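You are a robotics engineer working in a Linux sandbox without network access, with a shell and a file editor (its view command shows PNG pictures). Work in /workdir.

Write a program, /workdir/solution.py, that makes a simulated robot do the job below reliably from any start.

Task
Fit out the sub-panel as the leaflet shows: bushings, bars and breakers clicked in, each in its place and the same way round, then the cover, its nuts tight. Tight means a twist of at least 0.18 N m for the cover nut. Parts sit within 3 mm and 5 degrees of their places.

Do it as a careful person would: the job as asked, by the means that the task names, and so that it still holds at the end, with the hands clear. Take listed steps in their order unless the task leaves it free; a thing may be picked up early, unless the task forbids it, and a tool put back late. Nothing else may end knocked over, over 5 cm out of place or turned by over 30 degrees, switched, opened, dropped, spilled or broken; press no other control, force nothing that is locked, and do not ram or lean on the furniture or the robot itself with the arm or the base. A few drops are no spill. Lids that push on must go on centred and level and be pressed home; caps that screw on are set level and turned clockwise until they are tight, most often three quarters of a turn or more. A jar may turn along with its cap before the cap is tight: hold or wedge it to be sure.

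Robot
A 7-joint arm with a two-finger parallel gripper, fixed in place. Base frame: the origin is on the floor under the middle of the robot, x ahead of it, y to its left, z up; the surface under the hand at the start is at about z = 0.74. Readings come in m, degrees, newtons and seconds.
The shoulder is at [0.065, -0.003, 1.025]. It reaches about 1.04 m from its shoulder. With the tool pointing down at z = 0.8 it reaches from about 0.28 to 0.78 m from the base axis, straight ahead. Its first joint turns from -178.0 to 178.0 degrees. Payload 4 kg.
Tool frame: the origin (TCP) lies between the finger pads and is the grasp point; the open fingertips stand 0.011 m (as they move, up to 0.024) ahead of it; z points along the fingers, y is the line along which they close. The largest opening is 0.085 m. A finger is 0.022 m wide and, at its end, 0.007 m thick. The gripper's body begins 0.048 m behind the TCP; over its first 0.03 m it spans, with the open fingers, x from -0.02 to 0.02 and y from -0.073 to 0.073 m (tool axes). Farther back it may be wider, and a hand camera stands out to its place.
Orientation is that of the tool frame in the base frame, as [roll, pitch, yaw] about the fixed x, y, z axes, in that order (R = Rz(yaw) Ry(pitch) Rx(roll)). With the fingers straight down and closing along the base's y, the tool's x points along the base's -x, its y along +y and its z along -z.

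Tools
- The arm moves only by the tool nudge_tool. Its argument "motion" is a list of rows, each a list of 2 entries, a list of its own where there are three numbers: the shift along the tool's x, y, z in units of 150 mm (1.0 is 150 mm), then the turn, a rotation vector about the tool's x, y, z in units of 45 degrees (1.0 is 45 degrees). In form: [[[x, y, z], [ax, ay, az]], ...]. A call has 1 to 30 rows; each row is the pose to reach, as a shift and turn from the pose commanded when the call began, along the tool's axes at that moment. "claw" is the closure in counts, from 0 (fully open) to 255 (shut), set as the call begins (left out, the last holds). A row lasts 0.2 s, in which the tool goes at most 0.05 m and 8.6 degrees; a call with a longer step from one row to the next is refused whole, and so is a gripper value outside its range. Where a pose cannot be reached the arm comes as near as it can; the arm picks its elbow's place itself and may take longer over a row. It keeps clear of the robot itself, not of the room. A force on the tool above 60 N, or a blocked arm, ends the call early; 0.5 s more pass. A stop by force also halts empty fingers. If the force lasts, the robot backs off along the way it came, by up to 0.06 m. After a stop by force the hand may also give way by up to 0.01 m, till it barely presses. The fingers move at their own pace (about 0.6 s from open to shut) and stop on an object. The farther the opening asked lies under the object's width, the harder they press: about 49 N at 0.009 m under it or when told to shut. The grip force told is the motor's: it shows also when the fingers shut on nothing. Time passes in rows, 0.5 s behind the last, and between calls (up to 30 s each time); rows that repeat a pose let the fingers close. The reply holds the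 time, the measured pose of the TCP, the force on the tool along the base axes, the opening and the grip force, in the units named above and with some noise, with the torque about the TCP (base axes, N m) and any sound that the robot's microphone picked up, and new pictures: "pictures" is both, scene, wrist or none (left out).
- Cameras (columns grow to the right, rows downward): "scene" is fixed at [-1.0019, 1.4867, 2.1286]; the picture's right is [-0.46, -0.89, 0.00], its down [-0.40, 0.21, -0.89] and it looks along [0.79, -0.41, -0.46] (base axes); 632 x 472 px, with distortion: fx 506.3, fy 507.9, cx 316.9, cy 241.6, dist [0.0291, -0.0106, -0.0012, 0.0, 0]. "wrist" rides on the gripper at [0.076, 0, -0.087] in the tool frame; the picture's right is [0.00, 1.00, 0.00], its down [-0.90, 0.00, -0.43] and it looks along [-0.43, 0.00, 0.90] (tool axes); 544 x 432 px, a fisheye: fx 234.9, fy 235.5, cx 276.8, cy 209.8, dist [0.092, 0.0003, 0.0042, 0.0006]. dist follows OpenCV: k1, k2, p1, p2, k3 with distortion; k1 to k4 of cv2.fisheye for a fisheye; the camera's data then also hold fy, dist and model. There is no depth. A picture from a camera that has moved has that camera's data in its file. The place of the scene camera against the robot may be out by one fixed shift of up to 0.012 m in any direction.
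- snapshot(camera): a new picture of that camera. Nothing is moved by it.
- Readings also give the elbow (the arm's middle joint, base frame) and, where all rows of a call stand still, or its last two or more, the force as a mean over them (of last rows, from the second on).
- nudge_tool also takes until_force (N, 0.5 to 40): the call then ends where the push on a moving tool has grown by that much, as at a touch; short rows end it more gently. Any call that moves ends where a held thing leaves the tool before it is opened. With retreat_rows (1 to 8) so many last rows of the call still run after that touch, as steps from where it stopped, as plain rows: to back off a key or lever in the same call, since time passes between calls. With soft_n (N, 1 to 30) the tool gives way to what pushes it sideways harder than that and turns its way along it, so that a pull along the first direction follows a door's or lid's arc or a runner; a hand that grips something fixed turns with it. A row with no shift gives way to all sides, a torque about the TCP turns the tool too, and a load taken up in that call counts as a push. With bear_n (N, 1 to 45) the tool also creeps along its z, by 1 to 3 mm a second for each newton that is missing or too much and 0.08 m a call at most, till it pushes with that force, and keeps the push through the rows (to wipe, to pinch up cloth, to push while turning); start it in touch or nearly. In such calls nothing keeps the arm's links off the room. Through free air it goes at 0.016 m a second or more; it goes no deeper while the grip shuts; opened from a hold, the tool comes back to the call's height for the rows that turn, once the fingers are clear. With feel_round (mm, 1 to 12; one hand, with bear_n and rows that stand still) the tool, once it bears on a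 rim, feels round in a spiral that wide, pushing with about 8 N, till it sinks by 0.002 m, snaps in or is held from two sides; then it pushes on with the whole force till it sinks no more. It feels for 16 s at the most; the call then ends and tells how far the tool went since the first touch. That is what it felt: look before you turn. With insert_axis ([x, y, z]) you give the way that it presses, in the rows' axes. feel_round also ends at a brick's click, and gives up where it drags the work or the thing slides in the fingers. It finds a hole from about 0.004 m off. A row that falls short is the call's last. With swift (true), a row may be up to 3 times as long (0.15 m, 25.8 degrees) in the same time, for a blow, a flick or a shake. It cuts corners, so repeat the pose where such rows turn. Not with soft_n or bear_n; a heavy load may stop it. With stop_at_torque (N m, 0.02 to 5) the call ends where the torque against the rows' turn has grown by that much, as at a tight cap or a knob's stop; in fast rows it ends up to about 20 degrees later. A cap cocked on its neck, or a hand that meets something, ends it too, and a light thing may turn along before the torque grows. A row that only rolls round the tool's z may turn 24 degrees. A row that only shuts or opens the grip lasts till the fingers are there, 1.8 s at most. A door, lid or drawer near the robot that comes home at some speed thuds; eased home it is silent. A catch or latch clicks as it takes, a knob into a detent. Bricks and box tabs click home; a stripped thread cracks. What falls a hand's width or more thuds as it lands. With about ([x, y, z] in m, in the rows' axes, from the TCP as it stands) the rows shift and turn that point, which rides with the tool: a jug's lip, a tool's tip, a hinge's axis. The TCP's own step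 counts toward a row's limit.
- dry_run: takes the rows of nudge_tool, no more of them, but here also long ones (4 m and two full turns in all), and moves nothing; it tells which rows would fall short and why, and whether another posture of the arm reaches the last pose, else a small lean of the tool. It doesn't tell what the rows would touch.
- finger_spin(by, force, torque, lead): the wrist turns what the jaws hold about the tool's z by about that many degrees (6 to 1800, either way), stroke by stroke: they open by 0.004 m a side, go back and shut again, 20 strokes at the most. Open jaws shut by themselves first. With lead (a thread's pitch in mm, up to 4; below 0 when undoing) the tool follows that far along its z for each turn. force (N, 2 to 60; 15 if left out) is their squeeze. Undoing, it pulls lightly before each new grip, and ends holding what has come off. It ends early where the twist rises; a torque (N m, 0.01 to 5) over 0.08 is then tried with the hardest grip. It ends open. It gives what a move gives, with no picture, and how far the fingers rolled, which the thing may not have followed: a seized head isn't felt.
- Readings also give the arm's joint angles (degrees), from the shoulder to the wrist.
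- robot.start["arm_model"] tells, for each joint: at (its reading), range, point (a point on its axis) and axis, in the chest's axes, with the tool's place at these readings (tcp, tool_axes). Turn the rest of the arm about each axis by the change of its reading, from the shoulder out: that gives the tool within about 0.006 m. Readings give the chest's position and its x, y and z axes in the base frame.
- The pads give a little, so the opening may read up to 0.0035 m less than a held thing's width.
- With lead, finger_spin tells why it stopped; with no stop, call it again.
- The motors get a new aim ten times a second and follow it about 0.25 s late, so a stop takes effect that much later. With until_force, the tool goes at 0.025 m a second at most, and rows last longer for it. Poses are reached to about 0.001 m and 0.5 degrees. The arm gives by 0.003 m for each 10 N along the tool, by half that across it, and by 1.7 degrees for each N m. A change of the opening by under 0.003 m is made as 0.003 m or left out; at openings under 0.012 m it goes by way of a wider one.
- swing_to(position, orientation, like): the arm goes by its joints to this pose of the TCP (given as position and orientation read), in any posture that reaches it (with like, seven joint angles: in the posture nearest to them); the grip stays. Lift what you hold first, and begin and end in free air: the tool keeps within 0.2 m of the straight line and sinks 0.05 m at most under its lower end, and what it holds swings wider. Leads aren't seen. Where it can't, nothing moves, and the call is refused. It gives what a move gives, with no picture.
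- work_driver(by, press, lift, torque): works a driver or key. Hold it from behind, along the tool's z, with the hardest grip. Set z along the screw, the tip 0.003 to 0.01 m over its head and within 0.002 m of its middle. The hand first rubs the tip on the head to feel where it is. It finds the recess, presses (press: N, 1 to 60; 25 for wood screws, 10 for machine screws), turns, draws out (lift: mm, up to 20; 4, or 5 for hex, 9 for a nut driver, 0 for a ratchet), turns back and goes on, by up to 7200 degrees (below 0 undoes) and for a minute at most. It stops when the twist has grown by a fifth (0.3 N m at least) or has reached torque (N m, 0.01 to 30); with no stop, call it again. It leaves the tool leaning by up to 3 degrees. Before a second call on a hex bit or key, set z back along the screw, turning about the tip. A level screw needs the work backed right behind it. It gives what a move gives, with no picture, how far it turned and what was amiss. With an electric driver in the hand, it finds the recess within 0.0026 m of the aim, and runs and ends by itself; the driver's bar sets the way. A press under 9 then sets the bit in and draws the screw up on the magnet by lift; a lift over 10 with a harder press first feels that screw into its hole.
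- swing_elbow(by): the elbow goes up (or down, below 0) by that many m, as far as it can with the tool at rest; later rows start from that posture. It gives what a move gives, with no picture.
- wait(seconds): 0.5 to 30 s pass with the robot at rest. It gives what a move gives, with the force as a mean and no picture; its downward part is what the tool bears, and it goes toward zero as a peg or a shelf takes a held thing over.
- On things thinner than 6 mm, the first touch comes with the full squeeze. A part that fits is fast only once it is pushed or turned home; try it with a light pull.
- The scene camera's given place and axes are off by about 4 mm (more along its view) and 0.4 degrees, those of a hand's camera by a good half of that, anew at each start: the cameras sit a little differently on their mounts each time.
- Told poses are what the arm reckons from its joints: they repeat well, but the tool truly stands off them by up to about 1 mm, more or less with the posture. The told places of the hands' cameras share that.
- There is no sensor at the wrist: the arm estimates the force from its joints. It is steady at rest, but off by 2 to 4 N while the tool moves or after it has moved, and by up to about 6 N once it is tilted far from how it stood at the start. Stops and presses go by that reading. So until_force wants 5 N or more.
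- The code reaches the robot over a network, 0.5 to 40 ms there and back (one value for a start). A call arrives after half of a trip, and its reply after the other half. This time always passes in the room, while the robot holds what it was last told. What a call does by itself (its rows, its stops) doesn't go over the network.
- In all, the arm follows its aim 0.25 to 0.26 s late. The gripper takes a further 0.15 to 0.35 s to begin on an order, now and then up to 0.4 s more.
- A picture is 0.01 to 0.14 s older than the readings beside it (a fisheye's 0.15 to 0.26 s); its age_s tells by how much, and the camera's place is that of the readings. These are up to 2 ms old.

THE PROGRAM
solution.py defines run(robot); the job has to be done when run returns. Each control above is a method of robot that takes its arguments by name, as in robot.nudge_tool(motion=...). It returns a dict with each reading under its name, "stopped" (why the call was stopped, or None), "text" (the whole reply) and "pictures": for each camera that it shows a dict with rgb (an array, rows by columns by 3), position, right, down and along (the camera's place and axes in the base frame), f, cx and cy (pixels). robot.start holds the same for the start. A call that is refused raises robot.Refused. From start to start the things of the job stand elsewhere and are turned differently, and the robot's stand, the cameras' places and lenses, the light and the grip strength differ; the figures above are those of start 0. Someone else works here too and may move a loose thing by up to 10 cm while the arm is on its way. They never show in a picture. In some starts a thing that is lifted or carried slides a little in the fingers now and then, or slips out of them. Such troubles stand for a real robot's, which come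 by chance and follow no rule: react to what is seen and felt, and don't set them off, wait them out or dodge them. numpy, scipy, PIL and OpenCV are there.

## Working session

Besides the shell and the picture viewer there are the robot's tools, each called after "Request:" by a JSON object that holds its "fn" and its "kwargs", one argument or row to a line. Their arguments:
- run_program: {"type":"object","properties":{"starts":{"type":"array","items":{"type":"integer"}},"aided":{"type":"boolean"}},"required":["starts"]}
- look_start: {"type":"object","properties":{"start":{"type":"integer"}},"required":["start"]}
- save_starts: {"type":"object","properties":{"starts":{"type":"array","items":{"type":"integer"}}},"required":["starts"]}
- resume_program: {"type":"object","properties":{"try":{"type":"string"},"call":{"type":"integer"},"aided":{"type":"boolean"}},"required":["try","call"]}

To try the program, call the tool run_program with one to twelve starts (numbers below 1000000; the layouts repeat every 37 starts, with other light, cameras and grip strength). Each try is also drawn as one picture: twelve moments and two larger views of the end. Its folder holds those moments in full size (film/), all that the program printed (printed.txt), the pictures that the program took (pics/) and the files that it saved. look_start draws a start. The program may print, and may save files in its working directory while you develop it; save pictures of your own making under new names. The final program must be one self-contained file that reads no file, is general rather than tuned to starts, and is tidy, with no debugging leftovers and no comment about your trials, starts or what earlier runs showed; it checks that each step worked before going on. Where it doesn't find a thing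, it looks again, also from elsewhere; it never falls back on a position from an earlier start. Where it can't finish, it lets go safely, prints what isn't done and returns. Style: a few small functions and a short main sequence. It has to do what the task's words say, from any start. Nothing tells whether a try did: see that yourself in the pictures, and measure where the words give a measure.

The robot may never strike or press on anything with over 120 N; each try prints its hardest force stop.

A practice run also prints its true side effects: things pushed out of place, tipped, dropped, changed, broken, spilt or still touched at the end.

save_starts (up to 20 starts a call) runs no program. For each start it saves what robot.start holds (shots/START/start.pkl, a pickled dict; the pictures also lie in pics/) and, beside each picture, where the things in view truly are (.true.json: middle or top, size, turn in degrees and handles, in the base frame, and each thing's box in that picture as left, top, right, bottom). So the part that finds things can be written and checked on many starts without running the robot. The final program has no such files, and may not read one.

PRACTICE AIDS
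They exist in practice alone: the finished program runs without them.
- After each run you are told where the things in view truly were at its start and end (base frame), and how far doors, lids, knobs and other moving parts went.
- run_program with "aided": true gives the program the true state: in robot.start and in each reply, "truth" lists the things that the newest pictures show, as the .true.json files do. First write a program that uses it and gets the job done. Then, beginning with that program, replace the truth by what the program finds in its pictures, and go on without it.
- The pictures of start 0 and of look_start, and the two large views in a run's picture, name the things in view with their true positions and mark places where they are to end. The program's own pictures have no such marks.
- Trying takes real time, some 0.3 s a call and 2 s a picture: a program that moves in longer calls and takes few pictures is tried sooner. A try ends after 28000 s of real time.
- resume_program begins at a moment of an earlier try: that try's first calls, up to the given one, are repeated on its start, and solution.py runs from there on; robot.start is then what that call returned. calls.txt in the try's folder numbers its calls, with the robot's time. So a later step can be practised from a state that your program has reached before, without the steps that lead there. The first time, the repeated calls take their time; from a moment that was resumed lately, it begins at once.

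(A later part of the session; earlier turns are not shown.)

```bash
cd /workdir && ls && wc -l src/*.py && cat build.sh && ls runs | tail -20 && free -m
```

```text
build.sh
data
dev
lib.py
pics
runs
shots
solution.py
src
start0
tmp
   96 src/a_geom.py
  202 src/b_shapes.py
  195 src/c_vision.py
  244 src/d_search.py
  183 src/e_arm.py
  200 src/f_plan.py
  246 src/g_world.py
  268 src/h_hands.py
  134 src/z_job.py
 1768 total
#!/bin/sh
# build.sh [extra.py]: concatenate the sources into solution.py (extra replaces the job)
cd /workdir
cat src/[a-y]_*.py > lib.py
if [ -n "$1" ]; then cat lib.py "$@" > solution.py; else cat lib.py src/z_*.py > solution.py; fi
015_start1
016_start3
017_start1
017_start3
017_start5
017_start8
018_start1
019_start1
020_start0
020_start14
020_start2
020_start20
020_start22
020_start23
020_start3
020_start4
020_start5
020_start6
020_start7
020_start8
               total        used        free      shared  buff/cache   available
Mem:            3984         286        3777          13          89        3698
Swap:              0           0           0
```

```bash
cd /workdir && cat src/a_geom.py src/b_shapes.py
```

```text
"""Fit out the sub-panel: bushings, bars, breakers, cover and cover nuts.

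Every thing has a simple solid model. Its pose comes from fitting that model to pictures of the hand camera.
Grasps are planned against a height map of the bench; a part that lies on its side, or cannot be reached the
right way, is first set down on a free spot and taken anew. Lengths are metres and angles degrees; only the
drawings of the shapes are in millimetres. A pose is a 4 x 4 matrix.
"""
import functools
import itertools
from collections import Counter
from contextlib import suppress

import cv2
import numpy as np
from scipy import ndimage
from scipy.spatial.transform import Rotation

BENCH_Z = 0.74
SHOULDER = np.array([0.06, 0.0, 1.025])
X, Y, Z = np.eye(3)


class Trouble(Exception):
    """A step did not work."""


class FellShort(Trouble):
    """The arm could not take a pose in free air."""


class CanMoved(Trouble):
    """The can is not where it was."""


def note(*words): print(*[np.round(w, 2).tolist() if isinstance(w, (np.ndarray, float, np.floating)) else w for w in words], file=open("log.txt", "a"))  #dbg
def off(a, b): return "%s %s" % (((a - b)[:3, 3] * 1000).round(1), rotation_of(a @ inverse(b)).round(1))  #dbg
# ---------------------------------------------------------------- poses

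def shift(x=0.0, y=0.0, z=0.0):
    pose = np.eye(4)
    pose[:3, 3] = x, y, z
    return pose


def turn(axis, degrees=1.0):
    pose = np.eye(4)
    pose[:3, :3] = Rotation.from_rotvec(np.multiply(axis, degrees), degrees=True).as_matrix()
    return pose


def inverse(pose):
    return np.linalg.inv(pose)


def carry(pose, points):
    """Points of a frame (or of each of many frames) in the outer frame."""
    return points @ np.swapaxes(pose[..., :3, :3], -1, -2) + pose[..., None, :3, 3]


def rotation_of(pose):
    return Rotation.from_matrix(pose[..., :3, :3]).as_rotvec(degrees=True)


def norm(vectors):
    return np.sqrt(np.einsum("...k,...k", vectors, vectors))


def largest(vectors):
    return np.maximum(np.maximum(vectors[..., 0], vectors[..., 1]), vectors[..., 2])


def unit(vectors):
    return vectors / (norm(vectors)[..., None] + 1e-12)


def heading(degrees):
    return turn(Z, degrees)[:3, 0]


def gap(a, b):
    """Distance and angle between two poses."""
    return norm(a[:3, 3] - b[:3, 3]), norm(rotation_of(inverse(a) @ b))


def lean(pose):
    """Angle between a pose's z and the vertical."""
    return np.degrees(np.arccos(np.clip(pose[..., 2, 2], -1, 1)))


def lattice(*axes):
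    return np.stack(np.meshgrid(*axes, indexing="ij"), -1).reshape(-1, len(axes))


def spread(low, high, step):
    return np.linspace(low, high, int(np.ceil((high - low) / step - 1e-6)) + 1)


# ---------------------------------------------------------------- shapes

# Mean and spread of each paint: log brightness, red minus green, green minus blue (see colour_features).
PAINTS = {
    "bench": ((0.00, 0.168, 0.25), (0.25, 0.03, 0.04)),
    "wood": ((0.22, 0.13, 0.235), (0.28, 0.03, 0.04)),
    "rim": ((0.05, 0.20, 0.24), (0.40, 0.035, 0.04)),
    "black": ((-0.90, 0.04, 0.04), (0.30, 0.06, 0.07)),
    "grey": ((0.05, -0.01, 0.00), (0.30, 0.04, 0.05)),
    "shaded": ((-0.45, -0.02, 0.00), (0.45, 0.04, 0.05)),
    "white": ((0.35, 0.02, 0.04), (0.35, 0.04, 0.05)),
    "pale": ((0.15, 0.01, 0.03), (0.40, 0.05, 0.06)),
    "brass": ((0.05, 0.21, 0.50), (0.40, 0.11, 0.10)),
    "copper": ((-0.10, 0.45, 0.26), (0.50, 0.15, 0.07)),
    "yellow": ((0.00, 0.27, 0.73), (0.40, 0.08, 0.15)),
    "dark": ((-0.85, 0.04, 0.05), (0.35, 0.08, 0.12)),
    "blue": ((-0.30, -0.29, -0.57), (0.35, 0.09, 0.15)),
    "green": ((-0.35, -0.52, 0.48), (0.35, 0.17, 0.10)),
    "red": ((-0.30, 1.00, 0.01), (0.40, 0.28, 0.07)),
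}
PAINT = {name: index for index, name in enumerate(PAINTS)}
PAINT_MEAN, PAINT_SPREAD = np.array(list(PAINTS.values()), np.float32).transpose(1, 0, 2)


def box(paint, x, y, z, axis=-1):
    """A block; each extent is a (low, high) pair or a half size."""
    return PAINT[paint], axis, [np.sort(e) if np.ndim(e) else (-e, e) for e in (x, y, z)]


def around(middle, half):
    return middle - half, middle + half


def rod(paint, x, y, radius, z):
    """A cylinder along z."""
    return box(paint, around(x, radius), around(y, radius), z, axis=2)


class Shape:
    """A solid made of blocks and cylinders."""

    def __init__(self, *solids):
        self.solids = solids
        self.paint = np.array([s[0] for s in solids])
        self.axis = np.array([s[1] for s in solids])
        self.low, self.high = np.array([s[2] for s in solids], float).transpose(2, 0, 1) / 1000
        self.middle, self.half = (self.low + self.high) / 2, (self.high - self.low) / 2
        self.radial = (self.axis[:, None] >= 0) & (self.axis[:, None] != np.arange(3))
        self.corners = lattice(*zip(self.low.min(0), self.high.max(0)))
        self.centre = self.corners.mean(0)
        self.radius = norm(self.corners[0] - self.centre)

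    def shifted(self, offset):
        return [(paint, axis, extents + 1000 * offset[:, None]) for paint, axis, extents in self.solids]

    def cast(self, origins, rays):
        """For each ray: the distance to the solid that it meets (or inf), that solid (or -1) and its face."""
        rays = np.where(abs(rays) < 1e-6, 1e-6, rays).astype(np.float32)
        origins = np.broadcast_to(origins, rays.shape).astype(np.float32)
        depth, solid, face = np.full(len(rays), np.inf), np.full(len(rays), -1), np.zeros(len(rays), int)
        for index, (middle, half, radial) in enumerate(zip(self.middle, self.half, self.radial)):
            offset = middle.astype(np.float32) - origins
            mid, reach = offset / rays, half.astype(np.float32) / abs(rays)
            enter, leave = mid - reach, mid + reach
            at = np.flatnonzero(largest(enter) <= -largest(-leave))
            enter, leave = enter[at], leave[at]
            if radial.any():
                ray, off = rays[at][:, radial], offset[at][:, radial]
                square = (ray * ray).sum(1)
                nearest = (ray * off).sum(1) / square
                inside = half[radial][0] ** 2 - ((off - ray * nearest[:, None]) ** 2).sum(1)
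                chord = np.sign(inside) * np.sqrt(abs(inside) / square)
                enter[:, radial], leave[:, radial] = (nearest - chord)[:, None], (nearest + chord)[:, None]
            first = largest(enter)
            hit = (first <= -largest(-leave)) & (first > 0) & (first < depth[at])
            depth[at[hit]], solid[at[hit]], face[at[hit]] = first[hit], index, enter[hit].argmax(1)
        return depth, solid, face

    def distances(self, points):
        """Signed distances of points from each solid."""
        offset = abs(points[..., None, :] - self.middle)
        over = np.where(self.radial, norm(offset * self.radial)[..., None], offset) - self.half
        outside = np.maximum(over, 0) * np.where(self.radial, np.sqrt(0.5), 1)
        return norm(outside) + np.minimum(largest(over), 0)

    def distance(self, points):
        return self.distances(points).min(-1)

    @functools.cache
    def skin(self, step):
        """Points all over the surface."""
        points = []
        for low, high, middle, half, radial in zip(self.low, self.high, self.middle, self.half, self.radial):
            offset = lattice(*[spread(a, b, step) for a, b in zip(low, high)]) - middle
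            offset = offset[(abs(offset) > half - 1e-9).any(1)]
            if radial.any():
                offset[:, radial] = unit(offset[:, radial]) * abs(offset[:, radial]).max(1, keepdims=True)
            points.append(offset + middle)
        points = np.concatenate(points)
        return points[self.distance(points) > -1e-4]

    @functools.cache
    def creases(self):
        """Points on the edges, each with the edge's direction."""
        step, edges = max(0.002, self.radius / 40), []
        for middle, half, axis in zip(self.middle, self.half, self.axis):
            for k in range(3) if axis < 0 else [axis]:
                along, u, v = np.roll(np.eye(3), -k, 0)
                if axis < 0:
                    places = spread(-half[k], half[k], step)[1:-1]
                    edges += [(middle + t * along + half * (a * u + b * v), along)
                              for t in places for a in (-1, 1) for b in (-1, 1)]
                else:
                    count = max(6, int(2 * np.pi * (half @ u) / step))
                    edges += [(middle + half * (end * along + np.cos(a) * u + np.sin(a) * v), np.cos(a) * v - np.sin(a) * u)
                              for a in np.arange(count) * 2 * np.pi / count for end in (-1, 1)]
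        edges = np.array(edges)
        return edges[self.distance(edges[:, 0]) > -1e-4]

    def edges(self, eye):
        """The creases and, as seen from the eye, the outlines of the cylinders."""
        edges = []
        for middle, half, axis, radial in zip(self.middle, self.half, self.axis, self.radial):
            if axis >= 0 and half[axis] > 0.0015:
                along, toward = np.eye(3)[axis], (eye - middle) * radial
                facing = min(half[radial][0] / norm(toward), 1)
                side = np.cross(along, unit(toward)) * np.sqrt(1 - facing ** 2)
                edges += [(middle + t * along + half * (facing * unit(toward) + sign * side), along)
                          for t in spread(-half[axis], half[axis], 0.0015)[1:-1] for sign in (-1, 1)]
        return np.concatenate([self.creases(), np.reshape(edges, (-1, 2, 3))])


def breaker(paint, toggle, poles=1, extra=()):
    half = 12.5 * poles - 0.4
    screws = [rod("brass", 25 * k - 12.5 * (poles - 1), 29, 4, (53.5, 55)) for k in range(poles)]
    holes = [box("dark", around(25 * k - 12.5 * (poles - 1), 4), (37, 37.6), (37, 44)) for k in range(poles)]
    return Shape(box(paint, half, 37.5, (10, 53.5)), box(paint, half, 21, (53.5, 70)), box(paint, half - 2.5, 25, (0, 10)),
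                 box(toggle, half - 4.2, (-7.5, -1), (70, 79)), box("white", 10, (-19.5, -11), (70, 70.1)),
                 *screws, *holes, *extra)


def bar(paint, screw):
    places = np.linspace(-30, 30, 6)
    return Shape(box(paint, 37.5, 6, (0, 19.6)), *[rod(screw, x, 0, 3, (19.6, 21.2)) for x in places],
                 *[box("dark", around(x, 1.9), 6.1, around(12.6, 1.9), axis=1) for x in places])


def frame(paint, x, y, wall, z):
    """Four walls inside the given outline."""
    (left, right), (front, back) = x, y
    return [box(paint, x, (front, front + wall), z), box(paint, x, (back - wall, back), z),
            box(paint, (left, left + wall), y, z), box(paint, (right - wall, right), y, z)]


def board(*fittings):
    return Shape(box("wood", 135, 150, (0, 6)), *frame("rim", (-135, 135), (-150, 150), 6, (0, 12)), *fittings)


SLOT_X = 25.4 * (np.arange(8) - 3.5)
SOCKET_X, SOCKET_Y = (-60, 0, 60), -77
HOLDER_X, HOLDER_Y = 48, 68
STUDS = [(x, y) for x in (-108, 108) for y in (-93, 93)]

SHAPES = {
    "can": Shape(
        box("shaded", 125, 110, (0, 2)), *frame("shaded", (-125, 125), (-110, 110), 2.8, (0, 70)),
        *[box("grey", (x * 96 / 108, x * 124 / 108), (y * 81 / 93, y * 109 / 93), (67, 70)) for x, y in STUDS],
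        *[rod("pale", x, y, 2.9, (70, 82.5)) for x, y in STUDS],
        box("black", 105.3, 26, (0, 12)), box("black", 105.3, (-46.3, -26), (0, 21.5)), box("black", 105.3, (26, 42.3), (0, 21.5)),
        *[box("black", around(x, 2.6), 26, (0, 21.5)) for x in 25.4 * np.arange(-4, 5)],
        *[box("copper", around(x, 5.1), 18.1, (12, 12.4)) for x in SLOT_X],
        *[rod("grey", x, SOCKET_Y, 15, (0, 22)) for x in SOCKET_X],
        *[rod("black", x, SOCKET_Y, 10.5, (22, 22.1)) for x in SOCKET_X],
        *[solid for paint, x in (("white", -HOLDER_X), ("green", HOLDER_X)) for solid in (
            box(paint, around(x, 41), around(HOLDER_Y, 9.4), (0, 30)),
            *frame(paint, around(x, 41), around(HOLDER_Y, 9.4), 2.7, (30, 36)))]),
    "cover": Shape(
        box("grey", 125, (23.5, 110), (0, 2)), box("grey", 125, (-110, -23.5), (0, 2)),
        box("grey", (-125, -103.3), 23.5, (0, 2)), box("grey", (103.3, 125), 23.5, (0, 2)),
        box("black", 30, around(-45, 4.8), (2, 22)), box("black", 30, around(45, 4.8), (2, 22)),
        box("white", (-30, 70), (64.7, 94.7), (2, 2.1)), rod("yellow", -64, 69, 10, (2, 2.1)),
        *[rod("black", x, y, 4, (2, 2.1)) for x, y in STUDS]),
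    "bushing": Shape(rod("blue", 0, 0, 11.7, (13, 34.3)), rod("blue", 0, 0, 14.3, (9, 13)), rod("blue", 0, 0, 9.7, (1, 9)),
                     rod("black", 0, 0, 6.8, (34.3, 34.4))),
    "ground bar": bar("brass", "green"),
    "neutral bar": bar("pale", "pale"),
    "double breaker": breaker("black", "yellow", poles=2),
    "lighting breaker": breaker("black", "blue"),
    "outlet breaker": breaker("pale", "red"),
    "arc fault breaker": breaker("pale", "dark", extra=[box("green", 6, (8, 17), (70, 72))]),
    "nut": Shape(rod("black", 0, 0, 12.5, (5, 15)), rod("black", 0, 0, 7, (0, 5))),
    "parts board": board(
        *[box("wood", (-125, end), around(y, 5.5), (6, 15.5)) for y, end in ((127, 125), (62.5, 125), (19.6, 15), (-44.8, 15))],
        *[rod("wood", x, -108.6, 16.6, (6, 15)) for x in (-80, 0, 80)]),
    "cover board": board(*[box("wood", around(x, 4.5), (-59, 125), (6, 18)) for x in (-70, 70)]),
    "leaflet": Shape(box("white", 210, (0, 297), (-3, 0)),
                     *[box("white", 208, (0.58 * z, 297 - 1.73 * z), (-z - 16, 16 - z)) for z in (19, 51, 83, 112)]),
}

ROUND = ("bushing", "nut")
TWINS = ("lighting breaker", "outlet breaker", "arc fault breaker")
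```

```bash
cd /workdir && cat src/c_vision.py
```

```text
# ---------------------------------------------------------------- pictures

BENCH_COLOUR = np.array([1.17, 1.0, 0.74])
TO_OPPONENT = np.array([[1 / 3, 1, 0], [1 / 3, -1, 1], [1 / 3, 0, -1]])


def colour_features(colour):
    """Log brightness and two hues from brightness, red minus green and green minus blue."""
    level = colour[..., :1] + np.float32(0.07)
    return np.concatenate([np.log(level), colour[..., 1:] / level], -1)


def likeness(features, paint):
    """How well colours suit a paint, from 0 to 1."""
    off = (features - PAINT_MEAN[paint]) / PAINT_SPREAD[paint]
    return (1 + np.einsum("...k,...k", off, off) / 8) ** -3


class View:
    """A picture of the hand camera. All views share the correction of the camera's mount."""
    mount = np.eye(4)

    def __init__(self, picture, blind=()):
        self.rgb = np.ascontiguousarray(picture["rgb"], np.uint8)
        self.told = shift(*picture["position"])
        self.told[:3, :3] = Rotation.from_matrix(np.transpose([picture[k] for k in ("right", "down", "along")])).as_matrix()
        self.focal = np.array([picture["f"], picture["fy"]])
        self.centre = np.array([picture["cx"], picture["cy"]])
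        angles = np.linspace(0, 1.6, 801)
        self.lens = angles, angles * np.polyval([*picture["dist"][::-1], 1], angles ** 2)
        self.clear = np.zeros(self.rgb.shape[:2], np.uint8)
        cv2.circle(self.clear, self.centre.astype(int), int(1.11 * picture["f"]), 1, -1)
        self.clear[[0, -1]] = self.clear[:, [0, -1]] = 0
        for points in blind:
            cv2.fillConvexPoly(self.clear, cv2.convexHull(self.project(points).astype(np.int32)), 0)
        self.clear = cv2.erode(self.clear, np.ones((5, 5)))
        self.balance = self.balance_on_bench()

    @property
    def pose(self):
        return self.told @ View.mount

    @property
    def eye(self):
        return self.pose[:3, 3]

    def balance_on_bench(self):
        """The matrix that takes the picture's colours to those of a bench in standard light."""
        colours = self.rgb[::4, ::4][self.clear[::4, ::4] > 0].astype(float)
        level, red, yellow = colour_features(colours @ TO_OPPONENT / 140).T
        tan = (abs(level) < 0.6) & (abs(red - 0.18) < 0.1) & (abs(yellow - 0.28) < 0.1)
        bench = np.median(colours[tan], 0) if tan.sum() > 100 else 140 * BENCH_COLOUR
        return ((BENCH_COLOUR / bench)[:, None] * TO_OPPONENT).astype(np.float32)

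    def project(self, points):
        pose = self.pose
        local = (points - pose[:3, 3]) @ pose[:3, :3]
        aside = np.hypot(local[..., 0], local[..., 1]) + 1e-9
        bent = np.interp(np.arctan2(aside, local[..., 2]), *self.lens)
        return local[..., :2] * (bent / aside)[..., None] * self.focal + self.centre

    def rays(self, pixels):
        flat = (pixels - self.centre) / self.focal
        angle = np.interp(norm(flat), *self.lens[::-1])[..., None]
        return np.concatenate([unit(flat) * np.sin(angle), np.cos(angle)], -1) @ self.pose[:3, :3].T

    def shows(self, pixels):
        column, row = np.moveaxis(np.clip(pixels + 0.5, 0, np.array(self.clear.shape[::-1]) - 1).astype(int), -1, 0)
        return self.clear[row, column] > 0

    def colours(self, pixels):
        """Brightness, red minus green and green minus blue at a table of pixels."""
        return cv2.remap(self.rgb, pixels.astype(np.float32), None, cv2.INTER_CUBIC) @ self.balance


class Thing:
    """A shape at a pose; flat if it rests squarely, fast once it is fixed in its seat."""

    def __init__(self, kind, pose, shape=None):
        self.kind, self.shape, self.pose = kind, shape or SHAPES[kind], pose
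        self.flat = self.fast = False

    @property
    def centre(self):
        return carry(self.pose, self.shape.centre[None])[0]

    def cast(self, eye, rays):
        back = inverse(self.pose)
        return self.shape.cast(carry(back, eye[None]), rays @ back[:3, :3].T)


def backdrop(things, eye, rays):
    """Distance and paint of what the rays meet among the things, or else on the bench."""
    depth, paint = np.full(len(rays), np.inf), np.full(len(rays), PAINT["bench"])
    for thing in things:
        toward = thing.centre - eye
        near = np.flatnonzero(toward @ toward - np.maximum(rays @ toward, 0) ** 2 < thing.shape.radius ** 2)
        if len(near):
            distance, solid, _ = thing.cast(eye, rays[near])
            nearer = distance < depth[near]
            depth[near[nearer]], paint[near[nearer]] = distance[nearer], thing.shape.paint[solid[nearer]]
    return depth, paint


# ---------------------------------------------------------------- fitting a shape to edges

def visible_edges(thing, view, others):
    """Edge points that the view should show: their places, pixels, normals, and the paints on their two sides."""
    eye = view.eye
    edges = thing.shape.edges(carry(inverse(thing.pose), eye[None])[0])
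    points = carry(thing.pose, edges[:, 0])
    pixels = view.project(points)
    along = view.project(points + 0.001 * edges[:, 1] @ thing.pose[:3, :3].T) - pixels
    keep = view.shows(pixels) & (norm(along) * norm(points - eye) > 0.0003 * view.focal[0])
    points, pixels, normals = points[keep], pixels[keep], unit(along[keep])[:, ::-1] * (1, -1)
    rays = view.rays(np.concatenate([pixels + side * normals for side in (-1.2, -0.1, 0.1, 1.2)]))
    depth, solid, face = (a.reshape(4, -1) for a in thing.cast(eye, rays))
    other_depth, other_paint = (a.reshape(4, -1) for a in backdrop(others, eye, rays))
    paint = np.where((solid >= 0) & (depth < other_depth + 0.003), thing.shape.paint[solid], other_paint)
    distance = norm(points - eye)
    keep = (depth[1:3].max(0) > distance - 0.001) & (other_depth[1:3].min(0) > distance - 0.003)
    keep &= (paint[1] != paint[2]) | (face[1] != face[2]) | (depth[1:3].max(0) > distance + 0.002)
    return points[keep], pixels[keep], normals[keep], paint[[0, 3]][:, keep]


def edge_clues(thing, view, others, reach):
    """For each visible edge point: its place, how its pixel moves with it, and where the picture has such edges."""
    points, pixels, normals, paints = visible_edges(thing, view, others)
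    if len(points) < 5:
        return None
    offsets = np.arange(-reach - 2, reach + 2.1, 0.5)
    across = pixels[:, None] + offsets[:, None] * normals[:, None]
    along = normals[:, None, ::-1] * (0.7, -0.7)
    colours = (view.colours(across + along) + view.colours(across - along)) / 2
    features = colour_features(colours)
    change = norm((colours[:, 4:-2] - colours[:, 2:-4]) * (1, 0.8, 0.8))
    left, centre, right = change[:, :-2], change[:, 1:-1], change[:, 2:]
    peak = (centre >= left) & (centre > right) & view.shows(across[:, 4:-4])
    places = offsets[4:-4] + 0.25 * (right - left) / np.maximum(2 * centre - left - right, 1e-6)
    contrast = centre / (colours[:, 4:-4, 0] + 0.25)
    suits = (0.1 + likeness(features[:, :-8], paints[0, :, None])) * (0.1 + likeness(features[:, 8:], paints[1, :, None]))
    strength = peak * suits * contrast ** 2 / (contrast ** 2 + 0.1 ** 2)
    best = np.argsort(-strength, 1)[:, :3]
    slopes = np.einsum("knj,nj->nk", view.project(points + 1e-4 * np.eye(3)[:, None]) - pixels, normals) / 1e-4
    return points, slopes, np.take_along_axis(places * peak, best, 1), np.take_along_axis(strength, best, 1)


def twist_rates(points, slopes, pose):
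    """How pixels move as their points follow a shift and turn along the axes of a pose."""
    return np.hstack([slopes @ pose[:3, :3], np.radians(np.cross(points - pose[:3, 3], slopes)) @ pose[:3, :3]])


def twist(step):
    return shift(*step[:3]) @ turn(step[3:])


def settle(rates, places, strengths, blurs, slack):
    """The step that brings most edge points onto edges, as the tolerance shrinks, and each point's match."""
    step = np.zeros(rates.shape[1])
    for blur in blurs:
        weights = strengths * np.exp(-0.5 * ((places - (rates @ step)[:, None]) / blur) ** 2)
        total = weights.sum(1) + 0.08
        match = weights.sum(1) / total
        step = np.linalg.solve(rates.T @ (rates * match[:, None]) / (8 * blur ** 2) + np.diag(slack ** -2),
                               rates.T @ ((weights * places).sum(1) / total) / (8 * blur ** 2))
    return step, match


def fit(thing, views, others=(), reaches=(8, 4, 2), slack=(0.01, 0.01, 0.01, 10, 10, 10), axes=np.eye(4)):
    """Move the thing until its edges lie on those of the pictures; gives the share of edges that do."""
    share = 0.0
    for reach in reaches:
        clues = [c for c in (edge_clues(thing, view, others, reach) for view in views) if c]
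        if not clues:
            break
        points, slopes, places, strengths = map(np.concatenate, zip(*clues))
        pivot = shift(*(thing.centre - axes[:3, 3])) @ axes
        step, match = settle(twist_rates(points, slopes, pivot), places, strengths,
                             np.geomspace(reach / 2, max(reach / 6, 0.5), 15), np.array(slack))
        thing.pose, share = pivot @ twist(step) @ inverse(pivot) @ thing.pose, match.mean()
    return share


def calibrate(can, views):
    """Fit the can and the camera's mount together."""
    slack = np.array([0.01, 0.01, 1e-6, 1e-3, 1e-3, 5, 0.003, 0.003, 0.003, 0.4, 0.4, 0.4])
    for reach in (8, 4, 2, 2):
        clues = [(view, *clue) for view in views if (clue := edge_clues(can, view, [], reach))]
        rates = [np.hstack([twist_rates(points, slopes, can.pose), -twist_rates(points, slopes, view.pose)])
                 for view, points, slopes, _, _ in clues]
        places, strengths = (np.concatenate(column) for column in list(zip(*clues))[3:])
        step, match = settle(np.vstack(rates), places, strengths, np.geomspace(reach / 2, max(reach / 6, 0.5), 15), slack)
        can.pose, View.mount = can.pose @ twist(step[:6]), View.mount @ twist(step[6:])
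    return match.mean()
```

```bash
cd /workdir && cat src/d_search.py
```

```text
# ---------------------------------------------------------------- finding things by their colours

FURNITURE = ["leaflet", "parts board", "cover board"]
SLIDING = (0.01, 0.01, 1e-6, 1e-3, 1e-3, 5)


def akin(kind, other):
    return kind == other or (kind in TWINS and other in TWINS)


def resting(kind, rotation):
    """The pose in which a shape so turned rests on the origin, with its middle above it."""
    shape = SHAPES[kind]
    x, y, _ = carry(rotation, shape.centre[None])[0]
    return shift(-x, -y, -carry(rotation, shape.skin(0.01))[:, 2].min()) @ rotation


@functools.cache
def ways_to_rest(kind):
    lying = {"breaker": [turn(Y, 90), turn(Y, -90)], "bar": [turn(X, 90)], "bushing": [turn(Y, 97)]}
    if kind == "leaflet":
        return [shift(y=-0.074) @ turn(X, 60)]
    return [resting(kind, rotation) for rotation in [np.eye(4)] + lying.get(kind.split()[-1], [])]


def from_above(thing, step):
    """Points of the thing's upper surface, and their paints."""
    corners = carry(thing.pose, thing.shape.corners)
    points = lattice(*[np.arange(a + step / 2, b, step) for a, b in zip(corners.min(0)[:2], corners.max(0))], [2.0])
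    back = inverse(thing.pose)
    depth, solid, _ = thing.shape.cast(carry(back, points), np.tile(-back[:3, 2], (len(points), 1)))
    return points[solid >= 0] - depth[solid >= 0, None] * Z, thing.shape.paint[solid[solid >= 0]]


def remembered(method):
    def recall(self, *key):
        if (method, key) not in self.memory:
            self.memory[method, key] = method(self, *key)
        return self.memory[method, key]
    return recall


class Survey:
    """What some views show around a spot that the known things do not explain."""

    def __init__(self, views, things, middle, reach, cell):
        self.views, self.cell, self.known, self.memory = views, cell, [], {}
        steps = np.arange(-reach, reach, cell)
        self.floor = lattice(middle[0] + steps, middle[1] + steps, [BENCH_Z + 0.003]).reshape(len(steps), -1, 3)
        for view in views:
            height, width = view.clear.shape
            pixels = lattice(np.arange(0, height, 2.0), np.arange(0, width, 2.0))[:, ::-1]
            features = colour_features(cv2.pyrDown(view.rgb) @ view.balance)
            depth, paint = (a.reshape(features.shape[:2]) for a in backdrop(things, view.eye, view.rays(pixels)))
            depth = np.minimum(depth, 9) * view.clear[::2, ::2]
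            self.known.append((features, depth.astype(np.float32), likeness(features, paint)))

    @remembered
    def sights(self, level):
        """For each view: where it shows the cells at that height, and whether it does."""
        points, sights = self.floor + level * self.cell * Z, []
        for view, (_, depth, _) in zip(self.views, self.known):
            pixels = (view.project(points) / 2).astype(np.float32)
            sights.append((pixels, cv2.remap(depth, pixels, None, cv2.INTER_NEAREST) > norm(points - view.eye) - 0.008))
        return sights

    @remembered
    def gains(self, paint):
        return [likeness(features, paint) - explained for features, _, explained in self.known]

    @remembered
    def layer(self, paint, level):
        """How much the views speak for that paint in each cell at that height."""
        total, count = 0, 0.5
        for gain, (pixels, seen) in zip(self.gains(paint), self.sights(level)):
            total, count = total + seen * cv2.remap(gain, pixels, None, cv2.INTER_LINEAR), count + seen
        return (total / count).astype(np.float32)

    def scores(self, kind, rest):
        """Turns of a shape that rests so, and how well it suits each cell at each turn."""
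        points, paints = from_above(Thing(kind, rest), self.cell / 3)
        groups, group = np.unique(np.c_[paints, np.round(points[:, 2] / self.cell)], axis=0, return_inverse=True)
        half = int(norm(points[:, :2]).max() / self.cell) + 3
        yaws = [0] if kind in ROUND and lean(rest) < 1 else spread(0, 360, np.degrees(1.5 / half))[1:]
        scores = np.zeros((len(yaws), *self.floor.shape[:2]), np.float32)
        for score, yaw in zip(scores, yaws):
            kernels = np.zeros((len(groups), 2 * half + 1, 2 * half + 1), np.float32)
            np.add.at(kernels, (group, *np.round(carry(turn(Z, yaw), points)[:, :2].T / self.cell + half).astype(int)), 1)
            rings = ndimage.maximum_filter(kernels > 0, (1, 5, 5)) & ~kernels.any(0)
            for (paint, level), kernel in zip(groups.astype(int), kernels / len(points) - 0.8 * rings / rings.sum()):
                score += cv2.filter2D(self.layer(paint, level), -1, kernel, borderType=cv2.BORDER_CONSTANT)
            if kind in FURNITURE:
                score *= unit(self.floor[..., :2]) @ heading(yaw + 90)[:2] > 0.4
        return yaws, scores

    def guesses(self, kind, rest, count):
        """A shape that rests so at its likeliest places, there in its likeliest turns."""
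        yaws, scores = self.scores(kind, rest)
        best, found = scores.max(0) * (norm(self.floor[..., :2]) < (1.2 if kind == "leaflet" else 1.05)), []
        peaks = (scores == ndimage.maximum_filter(scores, (len(yaws) // 4 | 1, 5, 5), mode="wrap"))
        for _ in range(count):
            cell = np.unravel_index(best.argmax(), best.shape)
            near = norm(self.floor - self.floor[cell]) < 0.5 * SHAPES[kind].radius
            for k, i, j in np.argwhere(peaks & near & (scores > max(0.75 * best[cell], 0.06 if kind in FURNITURE else 0.3)))[:8]:
                found.append(Thing(kind, shift(*self.floor[i, j]) @ turn(Z, yaws[k]) @ rest))
            best[near] = peaks[:, near] = 0
        return found

    def tumbled(self, kind, count):
        """A shape in the poses, turned any way at all and up to a hand's width high, that suit the colours best."""
        shape, random = SHAPES[kind], np.random.default_rng(0)
        points = shape.skin(shape.radius / 12)
        paints = shape.paint[shape.distances(points).argmin(-1)]
        weights = np.where(paints >= PAINT["yellow"], 3.0, 1.0)
        chosen = random.choice(len(points), 160, p=weights / weights.sum())
        points, paints, body = points[chosen] - shape.centre, paints[chosen], shape.paint[0]
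        points = np.vstack([0.85 * points, points[:60] + 0.01 * unit(points[:60])]).astype(np.float32)
        paints, paint = np.unique(np.r_[paints, [body] * 60], return_inverse=True)
        weights = np.r_[[1 / 160] * 160, [-0.5 / 60] * 60]
        volume = np.array([np.stack([self.layer(p, level) for level in range(int(0.125 / self.cell))], -1) for p in paints])

        def score(turns, places):
            cells = (points @ turns.inv().as_matrix().astype(np.float32) + places[:, None]) / self.cell + 0.5
            values = volume.take(np.ravel_multi_index((paint, *np.moveaxis(cells.astype(int), -1, 0)), volume.shape, "clip"))
            return np.where(weights > 0, values - (cells[..., 2] < -0.5), np.maximum(values, 0)) @ weights

        filled = ndimage.uniform_filter(np.maximum(volume[np.unique(paint[:160])].max(0), 0), max(int(0.5 * shape.radius / self.cell), 2))
        peaks = np.argwhere(filled == ndimage.maximum_filter(filled, int(0.7 * shape.radius / self.cell) | 1))
        places = np.repeat(peaks[np.argsort(-filled[tuple(peaks.T)])[:10]] * self.cell, 300, 0)
        turns = Rotation.random(len(places), random_state=random)
        scores = score(turns, places)
        for size in np.geomspace(0.5, 0.06, 40):
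            tried = Rotation.from_rotvec(random.normal(0, size, places.shape)) * turns
            moved = places + random.normal(0, 0.4 * size * shape.radius, places.shape)
            better = (new := score(tried, moved)) > scores
            turns[better], places[better], scores[better] = tried[better], moved[better], new[better]
        found, marks = [], []
        for index in np.argsort(-scores):
            thing = Thing(kind, shift(*(self.floor[0, 0] + places[index])) @ turn(turns[index].as_rotvec(degrees=True)) @ shift(*-shape.centre))
            mark = carry(thing.pose, shape.corners * ((0, 0, 1) if kind in ROUND else 1))
            if all(norm(mark - other).max() > 0.4 * shape.radius for other in marks):
                found, marks = found + [thing], marks + [mark]
            if len(found) == count:
                break
        return found


def evidence(thing, views, others):
    """How much better the colours are explained with the thing than without it, as a share of its own size."""
    total = size = 1e-9
    for view in views:
        corners = view.project(carry(thing.pose, thing.shape.corners))
        step = max(1, norm(np.ptp(corners, axis=0)) / 90)
        pixels = lattice(*[np.arange(a - 2, b + 3, step) for a, b in zip(corners.min(0), corners.max(0))])
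        pixels = pixels[view.shows(pixels)]
        rays = view.rays(pixels)
        depth, solid, _ = thing.cast(view.eye, rays)
        hit = np.flatnonzero(solid >= 0)
        if len(hit):
            other_depth, other_paint = backdrop(others, view.eye, rays[hit])
            features, paint = colour_features(view.colours(pixels[None, hit])[0]), thing.shape.paint[solid[hit]]
            area = (depth[hit] * step / view.focal[0]) ** 2 * (depth[hit] < other_depth + 0.003)
            total += area * np.where(paint >= PAINT["yellow"], 3, 1) @ (likeness(features, paint) - likeness(features, other_paint))
            size += area.sum()
    return total, size


def overlap(thing, other):
    """The share of a thing's surface that lies deep inside another."""
    if norm(thing.centre - other.centre) > thing.shape.radius + other.shape.radius:
        return 0.0
    points = carry(inverse(other.pose) @ thing.pose, thing.shape.skin(thing.shape.radius / 8))
    return np.mean(other.shape.distance(points) < -0.003)


def off_rest(thing):
    """By how many degrees a thing is tilted from the nearest way to rest."""
    up = thing.pose[2, :3]
    if thing.kind in ROUND:
        return min(abs(lean(thing.pose) - lean(rest)) for rest in ways_to_rest(thing.kind))
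    return min(np.degrees(np.arccos(min(abs(up) @ abs(rest[2, :3]), 1))) for rest in ways_to_rest(thing.kind))


def merit(thing, views, others):
    """How much speaks for a thing, after it is fitted once more; zero if too little does."""
    share = fit(thing, views, others, reaches=(3, 2), **freedom(thing))
    gain, size = evidence(thing, views, others)
    gain = size if thing.kind in FURNITURE else gain
    sound = share > 0.2 and gain > 0.15 * size and off_rest(thing) < (40 if thing.kind in ROUND else 25)
    return gain * share ** 2 if sound and all(overlap(thing, other) < 0.1 for other in others) else 0


def freedom(thing):
    """The can and the boards can only slide on the bench."""
    return {"slack": SLIDING} if thing.kind == "can" or "board" in thing.kind else {}


def lay_flat(thing, views, others):
    """Take a thing to rest squarely on the bench or on a board, unless the pictures speak against that."""
    share = fit(thing, views, others, reaches=(2,))
    up = np.round(thing.pose[2, :3] / abs(thing.pose[2, :3]).max() * 0.6)
    if thing.kind in ROUND and lean(thing.pose) > 45:
        up = unit(thing.pose[2, :3] * (1, 1, 0)) * np.sin(np.radians(97)) + Z * np.cos(np.radians(97))
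    tilt = np.cross(thing.pose[:3, :3] @ unit(up), Z)
    flat = Thing(thing.kind, shift(*thing.centre) @ turn(unit(tilt), np.degrees(np.arcsin(norm(tilt)))) @ shift(*-thing.centre) @ thing.pose)
    lowest = carry(flat.pose, flat.shape.skin(0.01))[:, 2].min()
    flat.pose[2, 3] += min(BENCH_Z + np.array([0, 0.006, 0.018 * (thing.kind == "cover")]) - lowest, key=abs)
    allowance = 0.8 if norm(tilt) < max(0.06, 0.002 / thing.shape.radius) and thing.kind != "cover" else 0.93
    if fit(flat, views, others, reaches=(3, 2), slack=(0.01, 0.01, 0.0002, 1e-3, 1e-3, 5)) > allowance * share:
        thing.pose, thing.flat = flat.pose, True


def identify(thing, views, others):
    """Among the kinds and ways round that have the same outline, take the one that the colours speak for."""
    flips = {"breaker": turn(Z, 180), "cover": turn(Z, 180), "bar": shift(z=0.0196) @ turn(X, 180)}
    if thing.kind.split()[-1] in flips and not ("bar" in thing.kind and lean(thing.pose) < 45):
        choices = [Thing(kind, pose) for kind in (TWINS if thing.kind in TWINS else [thing.kind])
                   for pose in (thing.pose, thing.pose @ flips[thing.kind.split()[-1]])]
        best = max(choices, key=lambda choice: evidence(choice, views, others)[0])
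        thing.kind, thing.shape, thing.pose = best.kind, best.shape, best.pose


def discover(kinds, views, things, middle, reach, hints=()):
    """Such things of the listed kinds as the views show around a spot, besides the known ones."""
    kinds, found = list(kinds), []
    survey = Survey(views, things, middle, reach, np.clip(min(SHAPES[k].radius for k in kinds) / 15, 0.005, 0.015))
    guesses = [guess for kind in dict.fromkeys(kinds) for rest in ways_to_rest(kind)
               for guess in survey.guesses(kind, rest, len(kinds) + 3)]
    guesses += [Thing(hint.kind, hint.pose.copy()) for hint in hints]
    for guess in guesses:
        if freedom(guess):
            guess.pose[2, 3] = BENCH_Z
        fit(guess, views, things, reaches=(8, 5), **freedom(guess))
    merits = {guess: merit(guess, views, things) for guess in guesses}
    while any(merits.values()):
        best = max(merits, key=merits.get)
        found.append(best)
        kinds.remove(next(kind for kind in kinds if akin(kind, best.kind)))
        merits = {guess: merit(guess, views, things + found) if norm(guess.centre - best.centre) < 2.5 * best.shape.radius else old
                  for guess, old in merits.items() if old and guess is not best and any(akin(kind, guess.kind) for kind in kinds)}
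    for thing in found:
        identify(thing, views, [other for other in things + found if other is not thing])
    return found
```

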